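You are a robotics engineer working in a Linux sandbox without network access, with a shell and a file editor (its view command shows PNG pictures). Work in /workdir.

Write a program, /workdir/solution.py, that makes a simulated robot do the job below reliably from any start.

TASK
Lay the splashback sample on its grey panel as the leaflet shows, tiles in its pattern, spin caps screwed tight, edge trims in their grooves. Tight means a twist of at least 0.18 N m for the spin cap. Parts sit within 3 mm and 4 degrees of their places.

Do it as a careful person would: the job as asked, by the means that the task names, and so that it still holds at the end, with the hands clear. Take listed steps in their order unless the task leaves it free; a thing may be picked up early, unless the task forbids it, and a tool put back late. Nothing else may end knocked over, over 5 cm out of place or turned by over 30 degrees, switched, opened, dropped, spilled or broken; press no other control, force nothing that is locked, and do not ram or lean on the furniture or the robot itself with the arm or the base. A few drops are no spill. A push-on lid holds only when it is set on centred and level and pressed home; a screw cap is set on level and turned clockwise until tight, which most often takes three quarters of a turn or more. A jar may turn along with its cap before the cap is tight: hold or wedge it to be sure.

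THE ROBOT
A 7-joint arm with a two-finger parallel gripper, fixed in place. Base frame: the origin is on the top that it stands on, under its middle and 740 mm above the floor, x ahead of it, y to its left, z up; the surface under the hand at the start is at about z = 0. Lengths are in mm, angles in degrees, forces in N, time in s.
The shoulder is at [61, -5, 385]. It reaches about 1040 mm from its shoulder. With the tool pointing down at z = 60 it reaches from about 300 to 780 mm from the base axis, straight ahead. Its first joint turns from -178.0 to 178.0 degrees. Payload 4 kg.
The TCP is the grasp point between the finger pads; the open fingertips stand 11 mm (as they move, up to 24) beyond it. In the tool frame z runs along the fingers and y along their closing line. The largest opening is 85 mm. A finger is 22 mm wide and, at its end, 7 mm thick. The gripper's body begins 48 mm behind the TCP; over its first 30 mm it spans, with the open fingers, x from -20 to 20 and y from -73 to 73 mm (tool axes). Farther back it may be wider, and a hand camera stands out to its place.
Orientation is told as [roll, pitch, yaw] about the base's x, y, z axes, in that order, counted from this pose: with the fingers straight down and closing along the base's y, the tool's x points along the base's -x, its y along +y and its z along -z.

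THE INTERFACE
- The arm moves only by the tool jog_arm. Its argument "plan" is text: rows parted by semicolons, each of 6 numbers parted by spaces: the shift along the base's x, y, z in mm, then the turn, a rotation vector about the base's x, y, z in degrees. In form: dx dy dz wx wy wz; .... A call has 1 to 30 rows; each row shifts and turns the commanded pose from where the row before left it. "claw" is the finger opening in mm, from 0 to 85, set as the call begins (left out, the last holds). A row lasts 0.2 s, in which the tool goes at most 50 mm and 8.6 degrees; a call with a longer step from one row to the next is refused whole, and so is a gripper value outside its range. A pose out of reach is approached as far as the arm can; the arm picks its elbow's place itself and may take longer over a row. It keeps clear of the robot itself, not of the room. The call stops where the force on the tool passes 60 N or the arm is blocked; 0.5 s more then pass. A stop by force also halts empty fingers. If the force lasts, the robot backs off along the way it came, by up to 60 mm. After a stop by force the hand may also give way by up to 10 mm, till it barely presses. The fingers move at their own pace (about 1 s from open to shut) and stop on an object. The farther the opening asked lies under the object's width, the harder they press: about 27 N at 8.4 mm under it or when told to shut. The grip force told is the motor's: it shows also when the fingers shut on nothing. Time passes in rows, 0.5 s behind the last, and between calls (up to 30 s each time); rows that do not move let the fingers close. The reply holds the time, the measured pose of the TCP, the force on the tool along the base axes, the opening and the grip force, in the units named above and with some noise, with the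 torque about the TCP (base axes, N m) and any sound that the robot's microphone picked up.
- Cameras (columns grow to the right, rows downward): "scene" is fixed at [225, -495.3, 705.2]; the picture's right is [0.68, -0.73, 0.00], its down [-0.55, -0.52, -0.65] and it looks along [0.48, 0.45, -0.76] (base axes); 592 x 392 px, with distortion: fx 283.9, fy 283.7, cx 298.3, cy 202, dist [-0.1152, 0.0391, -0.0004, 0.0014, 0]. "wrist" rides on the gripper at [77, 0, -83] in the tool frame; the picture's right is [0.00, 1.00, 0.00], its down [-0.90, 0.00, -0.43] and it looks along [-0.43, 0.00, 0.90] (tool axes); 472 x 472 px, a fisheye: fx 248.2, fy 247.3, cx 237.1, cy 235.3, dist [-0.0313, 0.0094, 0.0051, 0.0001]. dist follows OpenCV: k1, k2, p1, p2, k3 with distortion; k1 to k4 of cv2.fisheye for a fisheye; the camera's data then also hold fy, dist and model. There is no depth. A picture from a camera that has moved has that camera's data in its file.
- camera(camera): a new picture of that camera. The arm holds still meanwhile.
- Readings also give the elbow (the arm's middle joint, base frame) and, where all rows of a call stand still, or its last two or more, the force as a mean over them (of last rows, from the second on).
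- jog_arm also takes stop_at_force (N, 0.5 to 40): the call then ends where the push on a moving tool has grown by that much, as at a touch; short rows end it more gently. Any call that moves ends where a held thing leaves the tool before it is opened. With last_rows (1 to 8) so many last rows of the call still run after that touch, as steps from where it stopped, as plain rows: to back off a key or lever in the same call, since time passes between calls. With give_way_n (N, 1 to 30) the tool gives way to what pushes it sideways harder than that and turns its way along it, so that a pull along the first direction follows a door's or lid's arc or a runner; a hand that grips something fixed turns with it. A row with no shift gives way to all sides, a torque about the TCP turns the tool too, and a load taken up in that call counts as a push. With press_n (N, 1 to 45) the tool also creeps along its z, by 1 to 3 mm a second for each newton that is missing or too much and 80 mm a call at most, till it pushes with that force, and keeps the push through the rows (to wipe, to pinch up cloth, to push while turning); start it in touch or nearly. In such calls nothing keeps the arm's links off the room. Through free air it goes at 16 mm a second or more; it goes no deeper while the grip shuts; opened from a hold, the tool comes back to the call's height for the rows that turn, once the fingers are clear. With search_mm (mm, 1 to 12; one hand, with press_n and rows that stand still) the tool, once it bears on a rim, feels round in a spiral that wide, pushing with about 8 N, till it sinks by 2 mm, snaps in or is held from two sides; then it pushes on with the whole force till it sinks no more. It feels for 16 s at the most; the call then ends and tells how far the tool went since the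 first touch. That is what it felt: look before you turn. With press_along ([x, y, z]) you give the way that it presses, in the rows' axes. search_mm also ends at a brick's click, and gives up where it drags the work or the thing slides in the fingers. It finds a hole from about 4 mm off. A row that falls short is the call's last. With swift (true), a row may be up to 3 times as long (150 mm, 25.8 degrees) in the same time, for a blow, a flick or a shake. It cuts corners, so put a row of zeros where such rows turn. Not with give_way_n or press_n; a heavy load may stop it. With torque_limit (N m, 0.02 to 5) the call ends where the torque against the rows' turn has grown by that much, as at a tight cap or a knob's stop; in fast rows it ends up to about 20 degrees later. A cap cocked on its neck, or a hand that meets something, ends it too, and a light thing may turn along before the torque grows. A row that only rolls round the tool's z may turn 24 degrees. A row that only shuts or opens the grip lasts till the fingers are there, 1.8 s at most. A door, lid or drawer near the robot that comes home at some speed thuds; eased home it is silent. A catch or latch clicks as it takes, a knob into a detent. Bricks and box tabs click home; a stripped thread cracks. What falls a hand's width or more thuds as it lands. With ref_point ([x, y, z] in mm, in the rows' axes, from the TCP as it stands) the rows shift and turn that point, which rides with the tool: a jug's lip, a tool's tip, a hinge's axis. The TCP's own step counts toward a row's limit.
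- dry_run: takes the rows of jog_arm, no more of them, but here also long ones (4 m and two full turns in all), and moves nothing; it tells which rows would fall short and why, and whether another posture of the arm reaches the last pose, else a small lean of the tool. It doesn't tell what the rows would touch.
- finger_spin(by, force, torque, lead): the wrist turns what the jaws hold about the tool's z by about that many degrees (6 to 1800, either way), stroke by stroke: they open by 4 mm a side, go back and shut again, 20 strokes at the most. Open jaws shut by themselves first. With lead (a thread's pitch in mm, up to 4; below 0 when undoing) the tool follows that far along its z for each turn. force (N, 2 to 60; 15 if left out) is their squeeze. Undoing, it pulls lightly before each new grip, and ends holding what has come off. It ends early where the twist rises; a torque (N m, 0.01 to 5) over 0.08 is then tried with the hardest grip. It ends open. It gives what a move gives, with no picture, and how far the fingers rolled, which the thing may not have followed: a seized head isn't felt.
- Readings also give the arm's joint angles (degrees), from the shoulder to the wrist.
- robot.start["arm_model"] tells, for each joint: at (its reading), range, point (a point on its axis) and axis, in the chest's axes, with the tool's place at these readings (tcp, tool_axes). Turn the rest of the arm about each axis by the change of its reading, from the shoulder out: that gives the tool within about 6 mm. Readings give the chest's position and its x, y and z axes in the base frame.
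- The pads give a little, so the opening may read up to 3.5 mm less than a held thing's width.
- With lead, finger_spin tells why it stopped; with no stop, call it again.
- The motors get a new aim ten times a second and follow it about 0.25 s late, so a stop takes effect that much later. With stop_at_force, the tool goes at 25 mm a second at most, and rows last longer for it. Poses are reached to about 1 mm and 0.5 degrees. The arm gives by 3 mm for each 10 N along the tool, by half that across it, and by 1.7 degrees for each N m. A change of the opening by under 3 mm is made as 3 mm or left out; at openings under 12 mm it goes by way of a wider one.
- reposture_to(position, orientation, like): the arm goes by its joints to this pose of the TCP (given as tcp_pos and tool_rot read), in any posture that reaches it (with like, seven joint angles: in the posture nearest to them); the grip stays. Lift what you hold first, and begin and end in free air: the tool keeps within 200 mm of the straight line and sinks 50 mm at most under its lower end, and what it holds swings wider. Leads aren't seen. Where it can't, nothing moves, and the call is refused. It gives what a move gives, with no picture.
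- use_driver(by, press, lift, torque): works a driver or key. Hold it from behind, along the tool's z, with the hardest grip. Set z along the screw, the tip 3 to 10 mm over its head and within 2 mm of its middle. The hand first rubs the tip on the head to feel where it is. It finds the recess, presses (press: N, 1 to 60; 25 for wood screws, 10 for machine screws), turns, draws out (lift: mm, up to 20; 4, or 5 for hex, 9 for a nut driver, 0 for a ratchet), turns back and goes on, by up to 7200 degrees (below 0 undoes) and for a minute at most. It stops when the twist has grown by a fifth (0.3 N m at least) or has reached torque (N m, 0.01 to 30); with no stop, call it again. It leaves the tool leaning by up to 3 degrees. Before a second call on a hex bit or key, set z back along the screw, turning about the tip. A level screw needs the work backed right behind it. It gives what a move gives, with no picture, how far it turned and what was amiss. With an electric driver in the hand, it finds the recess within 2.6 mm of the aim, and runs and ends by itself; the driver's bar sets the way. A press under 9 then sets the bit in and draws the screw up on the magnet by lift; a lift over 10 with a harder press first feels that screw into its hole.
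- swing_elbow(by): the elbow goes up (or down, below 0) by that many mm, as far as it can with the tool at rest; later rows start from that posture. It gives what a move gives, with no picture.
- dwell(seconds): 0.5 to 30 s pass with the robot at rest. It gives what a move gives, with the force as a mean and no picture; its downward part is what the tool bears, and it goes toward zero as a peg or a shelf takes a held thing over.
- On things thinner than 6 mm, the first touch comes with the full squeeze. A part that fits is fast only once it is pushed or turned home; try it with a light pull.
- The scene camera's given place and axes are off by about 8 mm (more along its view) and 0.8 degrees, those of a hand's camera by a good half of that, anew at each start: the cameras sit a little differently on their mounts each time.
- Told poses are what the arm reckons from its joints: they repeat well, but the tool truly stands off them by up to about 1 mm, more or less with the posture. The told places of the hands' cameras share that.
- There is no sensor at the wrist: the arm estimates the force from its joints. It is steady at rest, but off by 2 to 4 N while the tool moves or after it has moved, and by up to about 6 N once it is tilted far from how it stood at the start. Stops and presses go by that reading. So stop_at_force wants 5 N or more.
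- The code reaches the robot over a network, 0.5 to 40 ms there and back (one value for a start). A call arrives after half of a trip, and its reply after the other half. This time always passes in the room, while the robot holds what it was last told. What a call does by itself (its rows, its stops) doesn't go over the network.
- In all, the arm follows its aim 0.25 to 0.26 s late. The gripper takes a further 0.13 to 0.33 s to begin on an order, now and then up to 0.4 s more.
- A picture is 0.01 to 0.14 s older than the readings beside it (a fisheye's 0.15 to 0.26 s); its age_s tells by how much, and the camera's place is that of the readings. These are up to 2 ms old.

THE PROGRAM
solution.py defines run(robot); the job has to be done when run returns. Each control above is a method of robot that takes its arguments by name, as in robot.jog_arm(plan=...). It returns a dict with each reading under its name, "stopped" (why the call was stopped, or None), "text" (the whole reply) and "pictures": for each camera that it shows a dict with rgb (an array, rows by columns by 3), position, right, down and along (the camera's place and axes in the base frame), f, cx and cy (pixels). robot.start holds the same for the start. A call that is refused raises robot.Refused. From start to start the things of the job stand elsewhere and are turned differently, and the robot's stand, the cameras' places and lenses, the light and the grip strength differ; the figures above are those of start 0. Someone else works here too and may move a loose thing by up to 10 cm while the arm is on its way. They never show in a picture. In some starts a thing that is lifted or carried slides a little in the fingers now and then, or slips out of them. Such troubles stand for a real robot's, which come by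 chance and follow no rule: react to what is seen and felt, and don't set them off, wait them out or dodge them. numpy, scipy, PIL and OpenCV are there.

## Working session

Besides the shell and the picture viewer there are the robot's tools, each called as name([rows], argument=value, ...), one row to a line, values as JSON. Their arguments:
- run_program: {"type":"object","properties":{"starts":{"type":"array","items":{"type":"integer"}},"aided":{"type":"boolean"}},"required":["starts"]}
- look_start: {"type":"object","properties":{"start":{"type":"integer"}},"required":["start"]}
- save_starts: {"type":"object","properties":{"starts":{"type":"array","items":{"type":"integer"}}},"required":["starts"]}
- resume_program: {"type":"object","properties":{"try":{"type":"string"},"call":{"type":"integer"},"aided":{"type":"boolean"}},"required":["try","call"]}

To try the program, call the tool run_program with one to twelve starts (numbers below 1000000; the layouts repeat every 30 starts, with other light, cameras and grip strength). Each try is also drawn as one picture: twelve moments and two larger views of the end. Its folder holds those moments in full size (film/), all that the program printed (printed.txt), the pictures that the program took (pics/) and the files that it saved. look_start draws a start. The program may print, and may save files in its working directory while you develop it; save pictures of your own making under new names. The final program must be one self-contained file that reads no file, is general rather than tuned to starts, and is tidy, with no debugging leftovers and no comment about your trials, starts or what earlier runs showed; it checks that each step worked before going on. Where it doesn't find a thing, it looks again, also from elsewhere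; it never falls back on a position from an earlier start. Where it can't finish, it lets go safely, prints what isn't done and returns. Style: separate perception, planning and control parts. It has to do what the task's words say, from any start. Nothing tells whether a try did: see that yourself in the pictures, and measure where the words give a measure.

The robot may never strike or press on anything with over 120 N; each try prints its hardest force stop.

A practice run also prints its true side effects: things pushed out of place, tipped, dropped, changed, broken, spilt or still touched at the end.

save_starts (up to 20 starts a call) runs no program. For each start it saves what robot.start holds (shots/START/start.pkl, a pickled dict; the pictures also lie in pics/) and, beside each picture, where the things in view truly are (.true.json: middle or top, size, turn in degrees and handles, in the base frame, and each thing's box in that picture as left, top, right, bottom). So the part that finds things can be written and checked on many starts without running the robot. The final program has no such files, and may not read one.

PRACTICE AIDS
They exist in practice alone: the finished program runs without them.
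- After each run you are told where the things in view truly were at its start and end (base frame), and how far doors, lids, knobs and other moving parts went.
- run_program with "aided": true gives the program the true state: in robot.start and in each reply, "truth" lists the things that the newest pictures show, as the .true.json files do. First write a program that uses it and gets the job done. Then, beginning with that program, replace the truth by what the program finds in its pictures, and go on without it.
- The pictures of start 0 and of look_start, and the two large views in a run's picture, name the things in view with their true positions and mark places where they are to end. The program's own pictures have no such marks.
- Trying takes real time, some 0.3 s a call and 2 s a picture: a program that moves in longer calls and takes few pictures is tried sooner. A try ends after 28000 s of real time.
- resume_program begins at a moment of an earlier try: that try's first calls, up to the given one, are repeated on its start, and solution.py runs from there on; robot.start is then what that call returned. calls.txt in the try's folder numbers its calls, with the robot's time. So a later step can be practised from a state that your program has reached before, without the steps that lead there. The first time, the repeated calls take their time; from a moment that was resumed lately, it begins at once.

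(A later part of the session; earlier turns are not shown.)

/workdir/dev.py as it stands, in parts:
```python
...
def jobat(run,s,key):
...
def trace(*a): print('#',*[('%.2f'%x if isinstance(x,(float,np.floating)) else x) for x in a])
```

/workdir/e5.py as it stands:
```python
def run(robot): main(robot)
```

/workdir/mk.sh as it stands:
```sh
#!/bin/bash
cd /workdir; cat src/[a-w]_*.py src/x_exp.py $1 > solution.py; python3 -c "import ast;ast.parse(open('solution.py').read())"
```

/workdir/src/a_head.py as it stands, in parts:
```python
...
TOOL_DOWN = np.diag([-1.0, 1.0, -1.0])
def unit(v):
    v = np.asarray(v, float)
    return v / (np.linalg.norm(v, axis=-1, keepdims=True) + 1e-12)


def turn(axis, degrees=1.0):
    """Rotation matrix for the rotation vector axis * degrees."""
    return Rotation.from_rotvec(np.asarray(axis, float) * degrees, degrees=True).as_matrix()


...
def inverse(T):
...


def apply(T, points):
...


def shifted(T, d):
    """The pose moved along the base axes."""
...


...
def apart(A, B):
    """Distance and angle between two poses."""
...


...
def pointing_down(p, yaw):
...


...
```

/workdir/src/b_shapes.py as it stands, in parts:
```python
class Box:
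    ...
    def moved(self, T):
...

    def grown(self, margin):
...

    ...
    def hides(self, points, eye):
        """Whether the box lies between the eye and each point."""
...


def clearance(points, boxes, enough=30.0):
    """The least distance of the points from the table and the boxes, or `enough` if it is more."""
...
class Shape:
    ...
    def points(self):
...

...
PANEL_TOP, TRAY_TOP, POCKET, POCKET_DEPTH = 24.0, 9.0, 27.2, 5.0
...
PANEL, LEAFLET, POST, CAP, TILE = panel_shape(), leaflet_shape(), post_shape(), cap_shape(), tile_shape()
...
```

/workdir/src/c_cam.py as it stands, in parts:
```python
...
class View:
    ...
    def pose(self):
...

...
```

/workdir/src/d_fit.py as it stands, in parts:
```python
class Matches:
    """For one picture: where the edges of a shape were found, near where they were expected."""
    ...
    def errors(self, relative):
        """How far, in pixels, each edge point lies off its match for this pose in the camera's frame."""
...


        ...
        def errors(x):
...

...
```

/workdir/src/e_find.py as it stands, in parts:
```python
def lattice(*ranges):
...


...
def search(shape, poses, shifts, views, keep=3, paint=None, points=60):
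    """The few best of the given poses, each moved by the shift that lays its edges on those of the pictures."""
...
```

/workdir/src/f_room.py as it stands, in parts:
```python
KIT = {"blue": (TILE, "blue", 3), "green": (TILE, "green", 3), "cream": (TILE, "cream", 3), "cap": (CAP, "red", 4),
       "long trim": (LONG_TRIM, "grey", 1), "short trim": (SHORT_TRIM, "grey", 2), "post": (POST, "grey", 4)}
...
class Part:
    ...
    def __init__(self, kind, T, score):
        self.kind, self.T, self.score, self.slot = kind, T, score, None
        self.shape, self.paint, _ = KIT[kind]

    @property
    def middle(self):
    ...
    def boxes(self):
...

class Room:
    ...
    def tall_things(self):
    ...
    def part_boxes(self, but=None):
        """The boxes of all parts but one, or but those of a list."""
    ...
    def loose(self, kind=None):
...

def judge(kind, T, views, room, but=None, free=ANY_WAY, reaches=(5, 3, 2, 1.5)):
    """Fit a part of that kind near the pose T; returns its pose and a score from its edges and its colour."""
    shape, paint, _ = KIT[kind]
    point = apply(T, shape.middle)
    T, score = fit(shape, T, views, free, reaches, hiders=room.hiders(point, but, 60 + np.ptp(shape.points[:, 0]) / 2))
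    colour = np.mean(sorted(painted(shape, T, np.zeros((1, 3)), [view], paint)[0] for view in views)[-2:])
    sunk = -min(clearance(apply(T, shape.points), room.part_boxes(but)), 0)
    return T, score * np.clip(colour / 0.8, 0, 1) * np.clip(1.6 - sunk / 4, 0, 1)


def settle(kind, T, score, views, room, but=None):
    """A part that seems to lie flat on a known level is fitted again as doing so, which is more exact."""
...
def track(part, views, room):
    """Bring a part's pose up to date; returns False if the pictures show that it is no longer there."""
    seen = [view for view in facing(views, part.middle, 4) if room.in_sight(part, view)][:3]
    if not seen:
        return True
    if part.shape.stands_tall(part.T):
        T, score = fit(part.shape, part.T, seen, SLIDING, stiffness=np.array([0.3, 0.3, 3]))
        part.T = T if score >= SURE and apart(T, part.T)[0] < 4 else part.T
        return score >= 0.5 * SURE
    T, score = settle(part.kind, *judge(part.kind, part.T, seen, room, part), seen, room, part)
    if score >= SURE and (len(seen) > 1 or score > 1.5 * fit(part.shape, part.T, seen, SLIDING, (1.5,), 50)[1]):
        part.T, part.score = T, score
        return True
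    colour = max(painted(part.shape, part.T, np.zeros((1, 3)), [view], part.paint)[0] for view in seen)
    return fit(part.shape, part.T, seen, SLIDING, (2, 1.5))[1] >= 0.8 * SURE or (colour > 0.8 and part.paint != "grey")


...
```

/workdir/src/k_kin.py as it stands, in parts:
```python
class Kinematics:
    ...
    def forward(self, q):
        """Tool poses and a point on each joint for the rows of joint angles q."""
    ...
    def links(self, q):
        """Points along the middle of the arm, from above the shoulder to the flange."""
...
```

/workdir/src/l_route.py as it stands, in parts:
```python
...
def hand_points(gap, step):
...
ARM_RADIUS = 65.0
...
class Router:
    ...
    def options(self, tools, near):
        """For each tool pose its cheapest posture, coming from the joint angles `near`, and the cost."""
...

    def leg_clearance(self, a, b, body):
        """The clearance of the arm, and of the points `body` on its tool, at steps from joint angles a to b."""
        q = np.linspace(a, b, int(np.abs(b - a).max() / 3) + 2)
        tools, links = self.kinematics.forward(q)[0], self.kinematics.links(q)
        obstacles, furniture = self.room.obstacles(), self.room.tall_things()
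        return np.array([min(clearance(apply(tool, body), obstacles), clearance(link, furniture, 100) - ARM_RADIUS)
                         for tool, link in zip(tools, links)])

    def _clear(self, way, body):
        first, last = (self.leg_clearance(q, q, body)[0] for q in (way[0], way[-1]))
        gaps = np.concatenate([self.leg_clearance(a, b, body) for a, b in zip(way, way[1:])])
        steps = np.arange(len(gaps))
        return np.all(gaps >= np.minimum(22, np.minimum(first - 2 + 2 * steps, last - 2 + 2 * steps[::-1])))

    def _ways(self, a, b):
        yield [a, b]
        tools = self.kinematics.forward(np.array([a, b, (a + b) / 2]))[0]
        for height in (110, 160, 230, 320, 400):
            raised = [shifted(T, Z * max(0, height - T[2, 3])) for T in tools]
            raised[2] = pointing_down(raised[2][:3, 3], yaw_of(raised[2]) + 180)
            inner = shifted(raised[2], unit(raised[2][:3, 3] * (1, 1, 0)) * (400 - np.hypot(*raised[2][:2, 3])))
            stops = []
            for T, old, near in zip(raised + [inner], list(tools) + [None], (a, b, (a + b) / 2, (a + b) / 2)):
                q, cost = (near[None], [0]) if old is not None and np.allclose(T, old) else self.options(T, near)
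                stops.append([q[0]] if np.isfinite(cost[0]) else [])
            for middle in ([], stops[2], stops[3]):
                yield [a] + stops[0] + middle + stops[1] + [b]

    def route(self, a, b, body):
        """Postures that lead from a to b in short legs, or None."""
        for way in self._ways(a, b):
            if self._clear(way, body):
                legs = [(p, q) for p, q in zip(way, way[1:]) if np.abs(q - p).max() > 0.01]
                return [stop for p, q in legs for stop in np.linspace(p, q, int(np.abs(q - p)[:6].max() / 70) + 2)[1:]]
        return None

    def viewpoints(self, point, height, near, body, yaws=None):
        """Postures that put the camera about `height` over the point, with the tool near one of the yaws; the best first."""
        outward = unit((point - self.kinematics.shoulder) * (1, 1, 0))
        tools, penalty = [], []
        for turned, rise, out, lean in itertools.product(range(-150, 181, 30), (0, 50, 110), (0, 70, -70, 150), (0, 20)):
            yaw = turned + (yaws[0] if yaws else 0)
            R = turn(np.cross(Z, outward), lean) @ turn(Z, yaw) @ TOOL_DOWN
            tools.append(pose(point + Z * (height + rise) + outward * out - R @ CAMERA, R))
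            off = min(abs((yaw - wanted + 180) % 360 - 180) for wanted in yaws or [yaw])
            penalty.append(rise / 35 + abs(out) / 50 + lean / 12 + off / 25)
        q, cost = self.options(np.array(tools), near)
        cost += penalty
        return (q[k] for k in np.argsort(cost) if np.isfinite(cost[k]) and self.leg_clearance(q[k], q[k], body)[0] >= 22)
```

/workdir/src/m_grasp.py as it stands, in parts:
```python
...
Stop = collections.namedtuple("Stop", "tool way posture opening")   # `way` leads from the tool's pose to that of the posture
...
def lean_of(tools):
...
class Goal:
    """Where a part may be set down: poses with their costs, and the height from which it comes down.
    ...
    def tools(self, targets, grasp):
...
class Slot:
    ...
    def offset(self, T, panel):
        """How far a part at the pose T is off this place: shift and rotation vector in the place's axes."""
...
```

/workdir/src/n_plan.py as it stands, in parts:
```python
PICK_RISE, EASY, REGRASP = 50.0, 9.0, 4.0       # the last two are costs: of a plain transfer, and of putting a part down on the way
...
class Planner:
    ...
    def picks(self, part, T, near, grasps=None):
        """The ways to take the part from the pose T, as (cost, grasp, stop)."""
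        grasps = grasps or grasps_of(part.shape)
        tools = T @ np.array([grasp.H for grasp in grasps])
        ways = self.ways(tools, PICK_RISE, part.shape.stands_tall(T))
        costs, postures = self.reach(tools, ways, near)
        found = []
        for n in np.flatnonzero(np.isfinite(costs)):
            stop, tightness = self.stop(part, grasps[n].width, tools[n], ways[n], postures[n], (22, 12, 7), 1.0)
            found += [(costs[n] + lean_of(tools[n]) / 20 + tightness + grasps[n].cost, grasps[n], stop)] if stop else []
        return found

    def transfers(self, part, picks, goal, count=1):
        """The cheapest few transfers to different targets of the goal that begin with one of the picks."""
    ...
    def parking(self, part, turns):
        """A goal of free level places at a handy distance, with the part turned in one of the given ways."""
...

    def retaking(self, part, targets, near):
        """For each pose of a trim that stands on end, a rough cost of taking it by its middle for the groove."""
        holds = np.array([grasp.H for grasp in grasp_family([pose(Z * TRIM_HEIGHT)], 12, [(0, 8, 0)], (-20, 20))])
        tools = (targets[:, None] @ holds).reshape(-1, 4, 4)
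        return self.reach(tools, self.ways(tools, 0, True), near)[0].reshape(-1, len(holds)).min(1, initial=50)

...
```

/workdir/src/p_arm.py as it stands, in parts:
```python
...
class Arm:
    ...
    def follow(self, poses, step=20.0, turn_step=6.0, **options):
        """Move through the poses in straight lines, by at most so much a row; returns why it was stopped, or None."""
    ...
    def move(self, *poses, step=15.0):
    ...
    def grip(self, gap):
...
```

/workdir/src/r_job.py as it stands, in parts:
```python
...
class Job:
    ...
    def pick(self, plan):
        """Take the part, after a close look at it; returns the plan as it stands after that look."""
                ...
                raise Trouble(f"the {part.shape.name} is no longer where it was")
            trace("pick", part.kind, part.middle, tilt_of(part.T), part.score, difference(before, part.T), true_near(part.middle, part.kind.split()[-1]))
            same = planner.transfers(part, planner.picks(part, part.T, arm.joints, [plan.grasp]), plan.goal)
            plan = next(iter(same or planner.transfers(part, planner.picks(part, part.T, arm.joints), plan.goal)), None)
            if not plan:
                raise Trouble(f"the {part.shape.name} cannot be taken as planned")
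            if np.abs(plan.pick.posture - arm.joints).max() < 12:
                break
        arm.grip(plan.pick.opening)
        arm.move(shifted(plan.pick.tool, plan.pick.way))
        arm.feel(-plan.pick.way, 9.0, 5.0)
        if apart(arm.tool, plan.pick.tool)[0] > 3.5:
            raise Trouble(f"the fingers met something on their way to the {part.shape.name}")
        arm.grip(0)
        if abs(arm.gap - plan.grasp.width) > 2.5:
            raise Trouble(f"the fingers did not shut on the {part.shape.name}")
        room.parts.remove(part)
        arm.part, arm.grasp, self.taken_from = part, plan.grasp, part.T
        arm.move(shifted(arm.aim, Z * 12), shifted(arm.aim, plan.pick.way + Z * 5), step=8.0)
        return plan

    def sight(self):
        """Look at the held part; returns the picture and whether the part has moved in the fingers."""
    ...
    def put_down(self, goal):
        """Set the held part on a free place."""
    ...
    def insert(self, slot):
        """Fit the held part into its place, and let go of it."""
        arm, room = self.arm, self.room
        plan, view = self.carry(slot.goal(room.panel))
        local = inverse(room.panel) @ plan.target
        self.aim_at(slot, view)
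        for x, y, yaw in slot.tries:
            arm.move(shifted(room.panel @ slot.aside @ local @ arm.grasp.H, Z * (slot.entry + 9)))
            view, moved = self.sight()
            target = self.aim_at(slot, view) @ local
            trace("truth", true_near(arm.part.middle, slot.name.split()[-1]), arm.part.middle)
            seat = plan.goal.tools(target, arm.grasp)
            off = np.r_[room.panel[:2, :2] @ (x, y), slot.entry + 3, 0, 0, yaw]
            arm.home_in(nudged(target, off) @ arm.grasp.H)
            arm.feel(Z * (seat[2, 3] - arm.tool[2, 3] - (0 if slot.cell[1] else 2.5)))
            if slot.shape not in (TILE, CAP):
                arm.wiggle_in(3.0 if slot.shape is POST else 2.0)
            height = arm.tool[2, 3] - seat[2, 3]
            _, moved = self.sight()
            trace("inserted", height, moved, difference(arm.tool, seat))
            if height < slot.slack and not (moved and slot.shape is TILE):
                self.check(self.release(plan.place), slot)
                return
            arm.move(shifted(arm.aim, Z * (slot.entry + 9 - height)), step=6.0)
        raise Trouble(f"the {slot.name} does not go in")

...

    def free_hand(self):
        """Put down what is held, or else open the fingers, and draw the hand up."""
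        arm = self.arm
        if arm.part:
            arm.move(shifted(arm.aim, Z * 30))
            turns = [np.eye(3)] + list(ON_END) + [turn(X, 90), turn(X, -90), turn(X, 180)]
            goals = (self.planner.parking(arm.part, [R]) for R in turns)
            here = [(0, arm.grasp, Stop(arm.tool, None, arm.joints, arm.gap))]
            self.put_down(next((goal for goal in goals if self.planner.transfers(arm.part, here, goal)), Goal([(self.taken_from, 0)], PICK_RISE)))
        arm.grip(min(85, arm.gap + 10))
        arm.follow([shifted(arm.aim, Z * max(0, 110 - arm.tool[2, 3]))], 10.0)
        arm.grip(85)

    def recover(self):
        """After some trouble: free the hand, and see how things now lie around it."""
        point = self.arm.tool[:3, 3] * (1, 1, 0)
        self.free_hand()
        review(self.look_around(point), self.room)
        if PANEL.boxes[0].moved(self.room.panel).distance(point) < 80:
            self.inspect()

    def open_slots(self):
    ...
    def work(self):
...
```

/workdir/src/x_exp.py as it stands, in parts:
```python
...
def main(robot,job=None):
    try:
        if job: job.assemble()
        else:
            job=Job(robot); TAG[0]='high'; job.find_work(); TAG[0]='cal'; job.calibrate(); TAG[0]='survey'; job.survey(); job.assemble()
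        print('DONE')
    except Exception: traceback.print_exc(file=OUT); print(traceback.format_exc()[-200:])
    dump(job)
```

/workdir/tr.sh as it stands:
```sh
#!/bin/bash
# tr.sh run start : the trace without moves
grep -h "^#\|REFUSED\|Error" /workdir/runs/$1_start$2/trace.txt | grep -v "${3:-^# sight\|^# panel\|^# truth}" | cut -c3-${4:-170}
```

View /workdir/v/a.png

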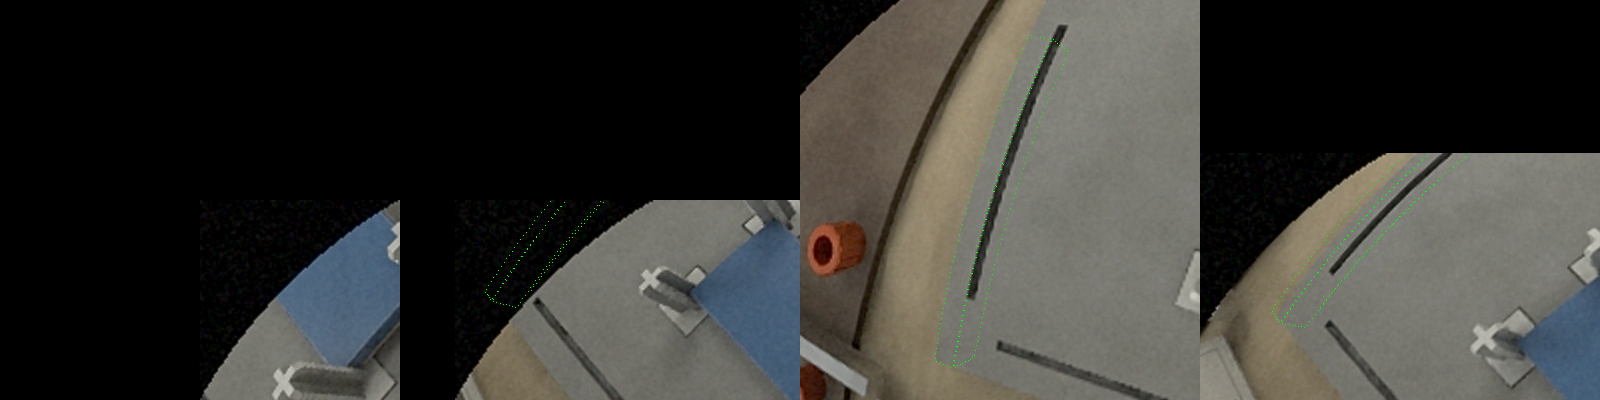

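```bash
cd /workdir && python3 - <<'EOF'
import re
def sub(f,a,b):
    s=open(f).read(); assert s.count(a)==1,(f,a,s.count(a)); open(f,'w').write(s.replace(a,b))
# --- perception
sub('src/f_room.py','''def judge(kind, T,''','''def seen_through(shape, T, views, room):
    """The share of the panel's marks that show although a thing at the pose T would hide them."""
    found, count = 0.0, 10
    for view in views:
        relative = inverse(view.pose) @ room.panel
        marks = Matches(view, PANEL, relative, 1.5)
        hidden = shape.boxes[0].moved(T).grown(-1).hides(apply(room.panel, marks.points), view.pose[:3, 3])
        found, count = found + np.sum(marks.weight * hidden * (np.abs(marks.errors(relative)) < 0.8)), count + hidden.sum()
    return found / count


def judge(kind, T,''')
sub('src/f_room.py','''    sunk = -min(clearance(apply(T, shape.points), room.part_boxes(but)), 0)
''','''    sunk = -min(clearance(apply(T, shape.points), room.part_boxes(but) + [PANEL.boxes[0].moved(shifted(room.panel, -Z * POCKET_DEPTH))]), 0)
    if "trim" in kind:
        score *= np.clip(1.5 - 2.5 * seen_through(shape, T, views, room), 0, 1)
''')
sub('src/f_room.py','''    T, score = settle(part.kind, *judge(part.kind, part.T, seen, room, part), seen, room, part)
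''','''    T, score = judge(part.kind, part.T, seen, room, part)
    if score < 0.5 and part.shape in (POST, CAP):       # it may have been tipped
        tipped = [part.T @ pose(R=turn(Z, heading) @ turn(X, tip) @ turn(Z, -heading)) for heading in range(0, 360, 45) for tip in (9, 18)]
        guesses = search(part.shape, tipped, lattice(range(-6, 7, 2), range(-6, 7, 2), (0, 2, 4, 6)), seen, 3)
        T, score = max([(T, score)] + [judge(part.kind, guess, seen, room, part) for guess in guesses], key=lambda result: result[1])
    T, score = settle(part.kind, T, score, seen, room, part)
''')
sub('src/f_room.py','''        self.shape, self.paint, _ = KIT[kind]
''','''        self.shape, self.paint, _ = KIT[kind]
        self.tried = []         # the grasps that have been tried on it as it lies
''')
# --- routes
s=open('src/l_route.py').read()
a=s.index('    def _ways'); b=s.index('    def route')
s=s[:a]+'''    def _via(self, q, height, radius=None):
        """A posture near q with the tool at least so high, and upright at that distance from the base if one is given; as a list."""
        T = self.kinematics.forward(q[None])[0][0]
        if not radius and T[2, 3] >= height:
            return []
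        T = shifted(T, Z * max(0, height - T[2, 3]))
        if radius:
            T = pointing_down(unit(T[:3, 3] * (1, 1, 0)) * radius + Z * T[2, 3], np.degrees(np.arctan2(-T[0, 1], T[1, 1])))
        found, cost = self.options(T, q)
        return [found[0]] if np.isfinite(cost[0]) else []

    def _ways(self, a, b):
        yield [a, b]
        for shares, radii in (((), [None]), ((0.5,), (400, 480)), ((0, 1), [400]), ((0, 0.5, 1), (400, 340, 480))):
            for height, radius in itertools.product((110, 160, 230, 320, 400), radii):
                middle = [q for share in shares for q in self._via(a + (b - a) * share, height, radius)]
                yield [a] + self._via(a, height) + middle + self._via(b, height) + [b]

'''+s[b:]
s=s.replace('''        first, last = (self.leg_clearance(q, q, body)[0] for q in (way[0], way[-1]))
        gaps = np.concatenate([self.leg_clearance(a, b, body) for a, b in zip(way, way[1:])])
        steps = np.arange(len(gaps))
        return np.all(gaps >= np.minimum(22, np.minimum(first - 2 + 2 * steps, last - 2 + 2 * steps[::-1])))
''','''        """Whether the way keeps its distance from all things; near its ends it may be as close as the ends are."""
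        q = np.concatenate([np.linspace(a, b, int(np.abs(b - a).max() / 3) + 2) for a, b in zip(way, way[1:])])
        first, last = self.clearances(q[[0, -1]], body)
        steps = np.arange(len(q))
        needed = np.minimum(22, np.minimum(first - 2 + 2 * steps, last - 2 + 2 * steps[::-1]))
        order = np.argsort(steps % 4, kind="stable")
        return all(gap >= least for gap, least in zip(self.clearances(q[order], body), needed[order]))
''')
a=s.index('    def leg_clearance'); b=s.index('    def _clear')
s=s[:a]+'''    def clearances(self, q, body):
        """For each row of joint angles, the clearance of the arm and of the points `body` on its tool."""
        obstacles, tall = self.room.obstacles(), self.room.tall_things()
        for tool, link in zip(self.kinematics.forward(q)[0], self.kinematics.links(q)):
            yield min(clearance(apply(tool, body), obstacles), clearance(link, tall, 100) - ARM_RADIUS)

'''+s[b:]
s=s.replace('self.leg_clearance(q[k], q[k], body)[0] >= 22','next(self.clearances(q[k, None], body)) >= 22')
open('src/l_route.py','w').write(s)
# --- planner
sub('src/n_plan.py','''            found += [(costs[n] + lean_of(tools[n]) / 20 + tightness + grasps[n].cost, grasps[n], stop)] if stop else []
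''','''            tried = sum(np.all(np.less(apart(grasps[n].H, other.H), (10, 15))) for other in part.tried)
            found += [(costs[n] + lean_of(tools[n]) / 20 + tightness + grasps[n].cost + 1.5 * tried, grasps[n], stop)] if stop else []
''')
sub('src/n_plan.py','''    def retaking(''','''    def unloading(self, part, grasp, here):
        """A goal at which a part can be put down as it is held: upright, or else so that it sinks as little as can be."""
        hanging = [turn(Y, lean) @ TOOL_DOWN @ grasp.H[:3, :3].T for lean in range(-70, 71, 10)]
        hanging.sort(key=lambda R: (R @ part.shape.middle)[2] - np.min(part.shape.points @ R[2]) - 20 * R[2, 2])
        goals = (self.parking(part, [R]) for R in [np.eye(3)] + hanging)
        return next((goal for goal in goals if self.transfers(part, [(0, grasp, here)], goal)), None)

    def retaking(''')
# --- job
s=open('src/r_job.py').read()
a=s.index('    def free_hand'); b=s.index('    def recover')
s=s[:a]+'''    def free_hand(self):
        """Put down what is held, or else open the fingers, and draw the hand up."""
        arm = self.arm
        if arm.part:
            arm.follow([shifted(arm.aim, Z * max(0, 85 - apply(arm.tool, arm.body)[:, 2].min()))], 10.0)
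            self.sight()
            goal = self.planner.unloading(arm.part, arm.grasp, Stop(arm.tool, None, arm.joints, arm.gap))
            self.put_down(goal or Goal([(self.taken_from, 0)], PICK_RISE))
        arm.grip(min(85, arm.gap + 10))
        arm.follow([shifted(arm.aim, Z * max(0, 110 - arm.tool[2, 3]))], 10.0)
        arm.grip(85)

'''+s[b:]
s=s.replace('''        arm.grip(plan.pick.opening)
        arm.move(shifted(plan.pick.tool, plan.pick.way))
''','''        part.tried.append(plan.grasp)
        arm.grip(plan.pick.opening)
        arm.move(shifted(plan.pick.tool, plan.pick.way))
''')
s=s.replace('''        arm.part, arm.grasp, self.taken_from = part, plan.grasp, part.T
''','''        arm.part, arm.grasp, self.taken_from, part.tried = part, plan.grasp, part.T, []
''')
s=s.replace('''            if height < slot.slack and not''','''            if -3 < height < slot.slack and not''')
s+='''
    def finish(self):
        """Leave the hand empty and clear of the work, and tell what is not done."""
        for _ in range(3):
            try:
                self.free_hand()
                break
            except Trouble as trouble:
                print(f"letting go: {trouble}")
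        undone = [slot.name for slot in self.open_slots()] if self.slots else ["the whole sample"]
        print("Not done: " + ", ".join(undone) + "." if undone else "The sample is laid.")
'''
open('src/r_job.py','w').write(s)
open('src/z_run.py','w').write('''

def run(robot):
    job = Job(robot)
    try:
        job.work()
    except Trouble as trouble:
        print(f"Giving up: {trouble}.")
    job.finish()
''')
sub('src/x_exp.py','''        print('DONE')
''','''    except Trouble as t: print('Giving up',t); trace('GIVING UP',t)
    except Exception: traceback.print_exc(file=OUT); print(traceback.format_exc()[-200:])
    try: job.finish()
''')
EOF
cat > t1.py <<'EOF'
from dev import *
job=jobat('013',0,809); room=job.room
p=[p for p in room.parts if p.kind=='short trim'][-1]
V=[job.view(i) for i in (166,167,168)]
print(seen_through(p.shape,p.T,V,room),judge(p.kind,p.T,V,room,p)[1])
for sl in job.slots[-3:]:
    T=room.panel@sl.local; print(sl.name,seen_through(sl.shape,T,V,room),judge(sl.kind,T,V,room,p)[1])
job=jobat('013',0,248); room=job.room; pl=job.planner; rt=pl.router
part=min(room.loose('post'),key=lambda p:np.linalg.norm(p.middle-(509,-225,28)))
q=np.array([-25, 53, 0, 84, 4, 51, 23.])
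plans=pl.transfers(part,pl.picks(part,part.T,q),job.slots[2].goal(room.panel),3)
room.parts.remove(part)
for plan in plans:
    body=np.r_[hand_points(12,11.0),apply(inverse(plan.grasp.H),part.shape.points[::3])]
    t=time.time(); r=rt.route(q,plan.place.posture,body); print(time.time()-t,np.round(r))
# tilted posts
for key,ids in ((92,None),(203,None),(248,None),(361,None),(128,None)):
    job=jobat('013',0,key); n=[i for i,l in enumerate(job.log) if l['call']<=key][-2:]
    sl=job.slots[0 if key<130 else 1]; p=min(job.room.parts,key=lambda p:np.linalg.norm(p.T[:3,3]-(job.room.panel@sl.local)[:3,3]))
    p.T=job.room.panel@sl.local; t=time.time(); print(track(p,[job.view(i) for i in n],job.room),p.score,sl.offset(p.T,job.room.panel),time.time()-t)
EOF
python3 t1.py
```

```text
0.5680875778198242 0.016547222956568408
long trim 0.6265768318786079 0.0
left trim 0.2785930889221682 0.28464620632192444
right trim 0.06871266481353015 0.2052502380784524
0.07827401161193848 [[-25.  42.   0.  79.   3.  67.  24.]
 [  5.  19.  -0. 121.  -0.  40.  68.]
 [ 21.  16.   0. 133. -24.  45. 142.]
 [  5.  44. -22. 138. -10.  10. 132.]]
0.0806264877319336 [[-25.  42.   0.  79.   3.  67.  24.]
 [  7.  19.   0. 121.  -0.  40. 107.]
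 [  4.  32. -36. 120.  19.  55. 123.]
 [  1.  45. -72. 120.  37.  71. 139.]
 [ 20.  51. -40. 125.  47.  44. 138.]]
0.14124512672424316 [[ -25.   48.    0.   83.    4.   58.   24.]
 [ -28.   29.   -0.  124.    0.   26.   29.]
 [   7.   30.   -0.  124.    0.   27.  -25.]
 [  43.   30.    0.  123.   -0.   27.  -79.]
 [  39.   34.  -26.  133.  -55.  -12.  -40.]
 [  34.   39.  -51.  142. -110.  -51.   -1.]
 [  34.   60.  -55.  144.  -92.  -64.  -22.]]
True 0.6397618055343628 [-3.69  4.29  6.79 14.67 13.95  5.12] 0.2257981300354004
True 0.6158236861228943 [-2.36  4.12  5.56 14.93  8.54  8.97] 0.2113933563232422
True 0.7167324423789978 [-0.05  6.02  3.76 15.78  0.58  0.48] 0.1730649471282959
True 0.5461586117744446 [-4.29  0.17  3.74  0.06 13.64  0.85] 0.16588091850280762
True 0.5345655083656311 [-0.57  0.2   0.    0.   -0.    1.73] 0.13486814498901367
```

```bash
cd /workdir && tail -12 src/x_exp.py; ./mk.sh e5.py
```

```text
def mark(job,slot):
    name=slot.name if slot else 'end'; TAG[0]=name; SNAPS.setdefault(name,snap(job)); SNAPS[NCALL[0]]=snap(job); trace('=====',name,NCALL[0])
def main(robot,job=None):
    try:
        if job: job.assemble()
        else:
            job=Job(robot); TAG[0]='high'; job.find_work(); TAG[0]='cal'; job.calibrate(); TAG[0]='survey'; job.survey(); job.assemble()
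    except Trouble as t: print('Giving up',t); trace('GIVING UP',t)
    except Exception: traceback.print_exc(file=OUT); print(traceback.format_exc()[-200:])
    try: job.finish()
    except Exception: traceback.print_exc(file=OUT); print(traceback.format_exc()[-200:])
    dump(job)
```

run_program(starts=[23,6,59,27,26,0], aided=true)

```text
start 23: the program ran to its end; ended at 1063 s after 643 calls; force stops 0; side effects: none; picture: runs/014_start23/film.png
truly, at the start (base frame, mm): cement backer panel middle [360.0, -41.0, 12.0], turned -138.0 degrees; green splashback tile middle [588.0, 359.0, 14.0], turned 151.0 degrees; cream splashback tile middle [536.0, 271.0, 14.0], turned -35.0 degrees; blue splashback tile middle [499.0, 183.0, 14.0], turned -43.0 degrees; cream splashback tile middle [638.0, 168.0, 14.0], turned -43.0 degrees; blue splashback tile middle [582.0, 107.0, 14.0], turned -43.0 degrees; green splashback tile middle [694.0, 229.0, 14.0], turned -43.0 degrees; blue splashback tile middle [665.0, 31.0, 14.0], turned -43.0 degrees; green splashback tile middle [785.0, 165.0, 14.0], turned 81.0 degrees; cream splashback tile middle [751.0, 47.0, 14.0], turned -34.0 degrees; spacer post middle [50.0, -171.0, 31.0], turned -11.0 degrees; spacer post middle [135.0, -265.0, 31.0], turned -138.0 degrees; spacer post middle [100.0, -228.0, 31.0], turned -116.0 degrees; spacer post middle [286.0, -400.0, 31.0], turned 39.0 degrees; short edge trim middle [60.0, -319.0, 23.0], turned -48.0 degrees; short edge trim middle [162.0, -362.0, 23.0], turned -48.0 degrees
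truly, at the end (base frame, mm): cement backer panel middle [360.0, -41.0, 12.0], turned -138.0 degrees; green splashback tile middle [283.0, -111.0, 29.0], turned 42.0 degrees; cream splashback tile middle [437.0, 29.0, 29.0], turned -138.0 degrees; blue splashback tile middle [360.0, -41.0, 29.0], turned -138.0 degrees; cream splashback tile middle [638.0, 168.0, 14.0], turned -43.0 degrees; blue splashback tile middle [587.0, 137.0, 14.0], turned -44.0 degrees; green splashback tile middle [396.0, -80.0, 29.0], turned -138.0 degrees; blue splashback tile middle [472.0, -11.0, 29.0], turned -138.0 degrees; green splashback tile middle [785.0, 165.0, 14.0], turned 81.0 degrees; cream splashback tile middle [320.0, -150.0, 29.0], turned -138.0 degrees; spacer post middle [303.0, -56.0, 40.0], turned 43.0 degrees; spacer post middle [340.0, -96.0, 40.0], turned -47.0 degrees; spacer post middle [380.0, 14.0, 40.0], turned -47.0 degrees; spacer post middle [416.0, -26.0, 40.0], turned 42.0 degrees; short edge trim middle [60.0, -319.0, 23.0], turned -48.0 degrees; short edge trim middle [162.0, -362.0, 23.0], turned -48.0 degrees
far left tile: the fingers did not shut on the tile
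far left tile: the tile cannot be taken as planned
near centre tile: no tile was found that can be taken
near centre tile: the tile cannot be taken as planned
near centre tile: no tile was found that can be taken
near centre tile: the short trim is no longer where it was
near centre tile: no tile was found that can be taken
near centre tile: no tile was found that can be taken
near centre tile: no tile was found that can be taken
near centre tile: no tile was found that can be taken
Giving up too many tries
Not done: near centre tile, near left tile, near right tile, far left cap, far right cap, near left cap, near right cap, long trim, left trim, right trim.

start 6: the program ran to its end; ended at 3374 s after 1847 calls; force stops 0; side effects: none; picture: runs/014_start6/film.png
truly, at the start (base frame, mm): cement backer panel middle [317.0, 165.0, 12.0], turned -89.0 degrees; green splashback tile middle [170.0, 571.0, 10.0], turned -4.0 degrees; cream splashback tile middle [270.0, 500.0, 14.0], turned -1.0 degrees; blue splashback tile middle [250.0, 409.0, 14.0], turned 17.0 degrees; cream splashback tile middle [383.0, 499.0, 14.0], turned -1.0 degrees; blue splashback tile middle [383.0, 416.0, 14.0], turned -1.0 degrees; green splashback tile middle [384.0, 582.0, 14.0], turned -1.0 degrees; blue splashback tile middle [496.0, 415.0, 14.0], turned -1.0 degrees; green splashback tile middle [547.0, 618.0, 13.0], turned -73.0 degrees; cream splashback tile middle [496.0, 498.0, 14.0], turned -1.0 degrees; spacer post middle [251.0, -145.0, 31.0], turned -87.0 degrees; spacer post middle [304.0, -191.0, 31.0], turned 63.0 degrees; spacer post middle [358.0, -115.0, 31.0], turned 70.0 degrees; spacer post middle [523.0, -262.0, 31.0], turned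 -173.0 degrees; short edge trim middle [544.0, -135.0, 21.0], turned 173.0 degrees; short edge trim middle [423.0, -181.0, 23.0], turned 3.0 degrees
truly, at the end (base frame, mm): cement backer panel middle [318.0, 165.0, 12.0], turned -89.0 degrees; green splashback tile middle [319.0, 61.0, 29.0], turned 91.0 degrees; cream splashback tile middle [317.0, 269.0, 29.0], turned -89.0 degrees; blue splashback tile middle [318.0, 165.0, 29.0], turned -90.0 degrees; cream splashback tile middle [372.0, 62.0, 29.0], turned -89.0 degrees; blue splashback tile middle [371.0, 269.0, 29.0], turned -90.0 degrees; green splashback tile middle [372.0, 166.0, 29.0], turned -90.0 degrees; blue splashback tile middle [266.0, 61.0, 29.0], turned -89.0 degrees; green splashback tile middle [262.0, 268.0, 29.0], turned -89.0 degrees; cream splashback tile middle [264.0, 165.0, 29.0], turned -90.0 degrees; spacer post middle [292.0, 113.0, 40.0], turned 0.0 degrees; spacer post middle [291.0, 217.0, 40.0], turned 91.0 degrees; spacer post middle [345.0, 113.0, 40.0], turned 91.0 degrees; spacer post middle [344.0, 217.0, 40.0], turned -89.0 degrees; short edge trim middle [319.0, 5.0, 32.0], turned 1.0 degrees; short edge trim middle [316.0, 325.0, 32.0], turned 0.0 degrees
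near left post: the post is no longer where it was
middle right tile: the part slipped out of the fingers
middle right tile: the part slipped out of the fingers
middle right tile: the part slipped out of the fingers
far right tile: the far right tile does not go in
far right cap: the cap does not go down
right trim: the short trim is no longer where it was
right trim: the short trim cannot be put down as it is held
right trim: no short trim was found that can be taken
right trim: the fingers did not shut on the short trim
near right tile: no tile was found that can be taken
near right tile: no tile was found that can be taken
near right tile: no tile was found that can be taken
near right tile: no tile was found that can be taken
near right tile: no tile was found that can be taken
near right tile: no tile was found that can be taken
near right tile: no tile was found that can be taken
Giving up too many tries
Not done: near right tile.

start 59: the program ran to its end; ended at 1501 s after 922 calls; force stops 0; side effects: none; picture: runs/014_start59/film.png
truly, at the start (base frame, mm): cement backer panel middle [425.0, 90.0, 12.0], turned -45.0 degrees; green splashback tile middle [-1.0, 293.0, 14.0], turned 157.0 degrees; cream splashback tile middle [118.0, 252.0, 14.0], turned 45.0 degrees; blue splashback tile middle [177.0, 194.0, 14.0], turned 45.0 degrees; cream splashback tile middle [198.0, 332.0, 14.0], turned 45.0 degrees; blue splashback tile middle [257.0, 274.0, 14.0], turned 45.0 degrees; green splashback tile middle [139.0, 391.0, 14.0], turned 45.0 degrees; blue splashback tile middle [337.0, 353.0, 14.0], turned 45.0 degrees; green splashback tile middle [242.0, 534.0, 13.0], turned -151.0 degrees; cream splashback tile middle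 [278.0, 412.0, 14.0], turned 45.0 degrees; spacer post middle [524.0, -205.0, 31.0], turned 24.0 degrees; spacer post middle [591.0, -205.0, 31.0], turned 36.0 degrees; spacer post middle [543.0, -134.0, 31.0], turned 6.0 degrees; spacer post middle [776.0, -151.0, 31.0], turned 4.0 degrees; short edge trim middle [669.0, -244.0, 23.0], turned 44.0 degrees; short edge trim middle [708.0, -141.0, 23.0], turned 44.0 degrees
truly, at the end (base frame, mm): cement backer panel middle [425.0, 90.0, 12.0], turned -45.0 degrees; green splashback tile middle [-2.0, 292.0, 14.0], turned 157.0 degrees; cream splashback tile middle [395.0, -219.0, 5.0], turned -60.0 degrees; blue splashback tile middle [177.0, 194.0, 14.0], turned 45.0 degrees; cream splashback tile middle [351.0, 163.0, 29.0], turned -45.0 degrees; blue splashback tile middle [425.0, 90.0, 29.0], turned -45.0 degrees; green splashback tile middle [499.0, 18.0, 29.0], turned -45.0 degrees; blue splashback tile middle [389.0, 201.0, 29.0], turned -45.0 degrees; green splashback tile middle [463.0, 128.0, 29.0], turned 135.0 degrees; cream splashback tile middle [253.0, 382.0, 14.0], turned 125.0 degrees; spacer post middle [481.0, 73.0, 40.0], turned 45.0 degrees; spacer post middle [369.0, 108.0, 40.0], turned 45.0 degrees; spacer post middle [407.0, 145.0, 40.0], turned 45.0 degrees; spacer post middle [443.0, 35.0, 40.0], turned -135.0 degrees; short edge trim middle [669.0, -244.0, 23.0], turned 44.0 degrees; short edge trim middle [708.0, -141.0, 23.0], turned 44.0 degrees
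middle centre tile: the middle centre tile does not go in
far right tile: there is no clear way
far right tile: there is no clear way
far right tile: the part slipped out of the fingers
Giving up too many tries
Not done: far right tile, near centre tile, near left tile, near right tile, far left cap, far right cap, near left cap, near right cap, long trim, left trim, right trim.

start 27: the program ran to its end; ended at 2438 s after 1317 calls; force stops 0; side effects: none; picture: runs/014_start27/film.png
truly, at the start (base frame, mm): cement backer panel middle [332.0, 169.0, 12.0], turned -45.0 degrees; green splashback tile middle [-98.0, 405.0, 10.0], turned -9.0 degrees; cream splashback tile middle [47.0, 323.0, 14.0], turned 45.0 degrees; blue splashback tile middle [106.0, 264.0, 14.0], turned 45.0 degrees; cream splashback tile middle [127.0, 403.0, 14.0], turned 45.0 degrees; blue splashback tile middle [186.0, 344.0, 14.0], turned 45.0 degrees; green splashback tile middle [32.0, 442.0, 14.0], turned 102.0 degrees; blue splashback tile middle [266.0, 424.0, 14.0], turned 45.0 degrees; green splashback tile middle [114.0, 570.0, 12.0], turned 149.0 degrees; cream splashback tile middle [207.0, 483.0, 14.0], turned 45.0 degrees; spacer post middle [463.0, -126.0, 31.0], turned -126.0 degrees; spacer post middle [621.0, 80.0, 31.0], turned -86.0 degrees; spacer post middle [733.0, -19.0, 31.0], turned -48.0 degrees; spacer post middle [595.0, -15.0, 31.0], turned 7.0 degrees; short edge trim middle [611.0, -128.0, 23.0], turned 44.0 degrees; short edge trim middle [650.0, -25.0, 23.0], turned 44.0 degrees
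truly, at the end (base frame, mm): cement backer panel middle [332.0, 169.0, 12.0], turned -45.0 degrees; green splashback tile middle [220.0, 204.0, 29.0], turned -45.0 degrees; cream splashback tile middle [295.0, 130.0, 29.0], turned -45.0 degrees; blue splashback tile middle [368.0, 58.0, 29.0], turned -45.0 degrees; cream splashback tile middle [259.0, 242.0, 29.0], turned -45.0 degrees; blue splashback tile middle [333.0, 169.0, 29.0], turned -44.0 degrees; green splashback tile middle [407.0, 96.0, 29.0], turned -45.0 degrees; blue splashback tile middle [296.0, 279.0, 29.0], turned -44.0 degrees; green splashback tile middle [371.0, 207.0, 29.0], turned 135.0 degrees; cream splashback tile middle [444.0, 135.0, 29.0], turned -45.0 degrees; spacer post middle [389.0, 152.0, 40.0], turned -45.0 degrees; spacer post middle [315.0, 224.0, 40.0], turned -45.0 degrees; spacer post middle [351.0, 114.0, 40.0], turned -135.0 degrees; spacer post middle [277.0, 186.0, 40.0], turned -45.0 degrees; short edge trim middle [650.0, -25.0, 23.0], turned 44.0 degrees; long edge trim middle [655.0, -208.0, 9.0], turned -145.0 degrees
near centre tile: no tile was found that can be taken
near right tile: there is no clear way
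near right tile: no tile was found that can be taken
far left tile: the fingers did not shut on the tile
far left tile: no tile was found that can be taken
far left tile: the tile is no longer where it was
far left cap: the cap does not go down
far left cap: the far left cap does not go in
far left cap: the far left cap does not go in
far left tile: the fingers did not shut on the tile
far left tile: the tile cannot be taken as planned
far left tile: the fingers did not shut on the tile
far left tile: the fingers did not shut on the tile
Giving up too many tries
Not done: far left tile, far left cap, far right cap, near left cap, near right cap, long trim, left trim, right trim.

start 26: the program ran to its end; ended at 1996 s after 1108 calls; force stops 0; side effects: none; picture: runs/014_start26/film.png
truly, at the start (base frame, mm): cement backer panel middle [360.0, 43.0, 12.0], turned -43.0 degrees; green splashback tile middle [28.0, 298.0, 14.0], turned 120.0 degrees; cream splashback tile middle [118.0, 252.0, 14.0], turned 45.0 degrees; blue splashback tile middle [177.0, 194.0, 14.0], turned 45.0 degrees; cream splashback tile middle [198.0, 332.0, 14.0], turned 45.0 degrees; blue splashback tile middle [262.0, 291.0, 14.0], turned -119.0 degrees; green splashback tile middle [93.0, 392.0, 14.0], turned -96.0 degrees; blue splashback tile middle [373.0, 398.0, 14.0], turned 52.0 degrees; green splashback tile middle [173.0, 474.0, 14.0], turned -32.0 degrees; cream splashback tile middle [278.0, 412.0, 14.0], turned 45.0 degrees; spacer post middle [564.0, -198.0, 31.0], turned -49.0 degrees; spacer post middle [600.0, -5.0, 10.0], turned 51.0 degrees; spacer post middle [762.0, 8.0, 31.0], turned 58.0 degrees; spacer post middle [823.0, -98.0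, 31.0], turned -18.0 degrees; short edge trim middle [677.0, -223.0, 23.0], turned 41.0 degrees; short edge trim middle [723.0, -123.0, 23.0], turned 41.0 degrees
truly, at the end (base frame, mm): cement backer panel middle [360.0, 43.0, 12.0], turned -43.0 degrees; green splashback tile middle [248.0, 74.0, 29.0], turned -43.0 degrees; cream splashback tile middle [323.0, 3.0, 29.0], turned 137.0 degrees; blue splashback tile middle [321.0, 153.0, 29.0], turned -44.0 degrees; cream splashback tile middle [284.0, 113.0, 29.0], turned -43.0 degrees; blue splashback tile middle [360.0, 43.0, 29.0], turned 137.0 degrees; green splashback tile middle [397.0, 82.0, 29.0], turned 137.0 degrees; blue splashback tile middle [373.0, 398.0, 14.0], turned 52.0 degrees; green splashback tile middle [436.0, -28.0, 29.0], turned -44.0 degrees; cream splashback tile middle [472.0, 12.0, 29.0], turned -43.0 degrees; spacer post middle [340.0, 97.0, 40.0], turned -42.0 degrees; spacer post middle [379.0, -12.0, 40.0], turned -42.0 degrees; spacer post middle [416.0, 27.0, 40.0], turned 47.0 degrees; spacer post middle [304.0, 58.0, 40.0], turned 137.0 degrees; short edge trim middle [677.0, -223.0, 23.0], turned 41.0 degrees; short edge trim middle [723.0, -123.0, 23.0], turned 41.0 degrees
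near right post: the post is no longer where it was
near right post: the part slipped out of the fingers
middle centre tile: the part slipped out of the fingers
middle right tile: the fingers did not shut on the tile
near centre tile: there is no clear way
near right tile: no tile was found that can be taken
near left tile: the fingers did not shut on the tile
far left tile: the fingers did not shut on the tile
far left tile: the fingers did not shut on the tile
far left tile: no tile was found that can be taken
far left tile: the fingers did not shut on the tile
far centre tile: the tile cannot be taken as planned
far centre tile: no tile was found that can be taken
near left tile: the fingers did not shut on the tile
near left tile: the fingers did not shut on the tile
near left tile: the fingers did not shut on the tile
far left tile: the tile cannot be taken as planned
far left tile: the tile cannot be taken as planned
Giving up too many tries
Not done: far left tile, near left tile, near right tile, far left cap, far right cap, near left cap, near right cap, long trim, left trim, right trim.

start 0: the program ran to its end; ended at 2077 s after 1051 calls; force stops 0; side effects: none; picture: runs/014_start0/film.png
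truly, at the start (base frame, mm): cement backer panel middle [261.0, 118.0, 12.0], turned -80.0 degrees; green splashback tile middle [73.0, 483.0, 5.0], turned 75.0 degrees; cream splashback tile middle [212.0, 445.0, 14.0], turned 0.0 degrees; blue splashback tile middle [212.0, 362.0, 14.0], turned 0.0 degrees; cream splashback tile middle [325.0, 445.0, 14.0], turned 0.0 degrees; blue splashback tile middle [325.0, 362.0, 14.0], turned 0.0 degrees; green splashback tile middle [325.0, 528.0, 14.0], turned 0.0 degrees; blue splashback tile middle [438.0, 362.0, 14.0], turned 0.0 degrees; green splashback tile middle [471.0, 527.0, 14.0], turned 14.0 degrees; cream splashback tile middle [438.0, 445.0, 14.0], turned 0.0 degrees; spacer post middle [209.0, -146.0, 31.0], turned -27.0 degrees; spacer post middle [423.0, -279.0, 31.0], turned -51.0 degrees; spacer post middle [313.0, -143.0, 31.0], turned -145.0 degrees; spacer post middle [509.0, -226.0, 27.0], turned 49.0 degrees; short edge trim middle [280.0, -287.0, 23.0], turned 0.0 degrees; short edge trim middle [423.0, -165.0, 22.0], turned 89.0 degrees
truly, at the end (base frame, mm): cement backer panel middle [261.0, 118.0, 12.0], turned -80.0 degrees; green splashback tile middle [314.0, 127.0, 29.0], turned -80.0 degrees; cream splashback tile middle [243.0, 221.0, 29.0], turned -80.0 degrees; blue splashback tile middle [296.0, 228.0, 29.0], turned -79.0 degrees; cream splashback tile middle [330.0, 25.0, 29.0], turned 99.0 degrees; blue splashback tile middle [324.0, 362.0, 14.0], turned 0.0 degrees; green splashback tile middle [278.0, 15.0, 29.0], turned -81.0 degrees; blue splashback tile middle [261.0, 118.0, 29.0], turned -81.0 degrees; green splashback tile middle [190.0, 211.0, 29.0], turned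 -80.0 degrees; cream splashback tile middle [207.0, 109.0, 29.0], turned -81.0 degrees; spacer post middle [226.0, 165.0, 40.0], turned 10.0 degrees; spacer post middle [278.0, 173.0, 40.0], turned 100.0 degrees; spacer post middle [296.0, 71.0, 40.0], turned -81.0 degrees; spacer post middle [243.0, 62.0, 40.0], turned -170.0 degrees; short edge trim middle [280.0, -287.0, 23.0], turned 0.0 degrees; short edge trim middle [423.0, -165.0, 22.0], turned 89.0 degrees
near right post: the part slipped out of the fingers
far left tile: the part slipped out of the fingers
far right tile: the fingers did not shut on the long trim
near right tile: the part slipped out of the fingers
near left tile: no tile was found that can be taken
near left tile: no tile was found that can be taken
near left tile: the fingers did not shut on the tile
far right tile: the fingers did not shut on the tile
far right tile: the fingers did not shut on the tile
far right tile: the fingers did not shut on the tile
far right tile: the fingers did not shut on the tile
far right tile: no tile was found that can be taken
near left tile: the fingers did not shut on the tile
near left tile: the fingers did not shut on the tile
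near left tile: the fingers did not shut on the tile
near left tile: the tile is no longer where it was
Giving up too many tries
Not done: near left tile, near right tile, far left cap, far right cap, near left cap, near right cap, long trim, left trim, right trim.
```

```bash
cd /workdir; ./tr.sh 014 23 | awk '/far left tile/{f=1} f' | head -60
```

```text
===== far left tile 365
plan 6.22 slot 0.00 0.00 50
pick blue [582.33 106.72  13.02] 0.96 0.77 [ 0.03 -0.3  -0.98  0.96  0.01  0.22] T[582.0, 107.0, 14.0] y-43 t0
TROUBLE the fingers did not shut on the tile
===== far left tile 376
===== far left tile 385
plan 6.14 slot 0.00 0.00 50
pick blue [664.91  31.15  12.11] 4.67 0.79 [-0.78  0.91 -1.87  2.95 -3.62 -0.3 ] T[665.0, 31.0, 14.0] y-43 t0
TROUBLE the tile cannot be taken as planned
===== far left tile 392
===== far left tile 401
plan 6.40 slot 0.00 0.00 50
pick blue [664.85  31.18  11.9 ] 1.36 0.78 [-0.5   0.68 -2.1   1.19 -0.67 -0.1 ] T[665.0, 31.0, 14.0] y-43 t0
inserted -0.00 False [-0.68 -0.46 -0.2  -0.12  0.06  0.1 ]
RESULT far left tile 0.80 [-1.99  0.2  -0.97  1.32 -0.05 -0.48] [474.42  -8.63  28.02] T[474.0, -9.0, 29.0] y-138 t0
===== far left tile 436
nudge 0 [2.2  1.78] 0.00
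RESULT far left tile 0.47 [ 0.9   0.56 -0.1   3.25 -0.13 -0.27] [472.07 -11.    28.89] T[472.0, -11.0, 29.0] y-138 t0
===== far right tile 450
plan 6.65 slot 0.00 0.00 50
pick cream [750.64  47.38  13.2 ] 0.33 0.90 [-0.35 -0.1  -0.8  -0.22 -0.25  0.07] T[751.0, 47.0, 14.0] y-34 t0
inserted -0.17 False [-0.43  0.36 -0.03 -0.16  0.03 -0.04]
RESULT far right tile 0.85 [-0.24  1.13  0.   -0.   -0.    0.25] [ 320.66 -150.75   29.  ] T[320.0, -151.0, 29.0] y-137 t0
===== far right tile 485
nudge 1 [0.91 1.34] 0.00
RESULT far right tile 0.68 [-0.34 -0.07  0.    0.    0.   -0.06] [ 319.55 -150.06   29.  ] T[320.0, -150.0, 29.0] y-138 t0
===== near centre tile 500
TROUBLE no tile was found that can be taken
===== near centre tile 500
===== near centre tile 518
plan 13.10 park 10.00 10.00 50
pick cream [638.08 168.29  14.  ] 0.00 0.88 [-0.79 -1.59 -0.    0.   -0.   -0.28] T[638.0, 168.0, 14.0] y-43 t0
TROUBLE the tile cannot be taken as planned
===== near centre tile 525
===== near centre tile 534
TROUBLE no tile was found that can be taken
===== near centre tile 534
===== near centre tile 543
plan 5.76 park 20.00 20.00 25.00
TROUBLE the short trim is no longer where it was
===== near centre tile 550
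===== near centre tile 568
TROUBLE no tile was found that can be taken
===== near centre tile 568
===== near centre tile 586
TROUBLE no tile was found that can be taken
===== near centre tile 586
===== near centre tile 604
TROUBLE no tile was found that can be taken
===== near centre tile 604
===== near centre tile 622
TROUBLE no tile was found that can be taken
===== near centre tile 622
GIVING UP too many tries
```

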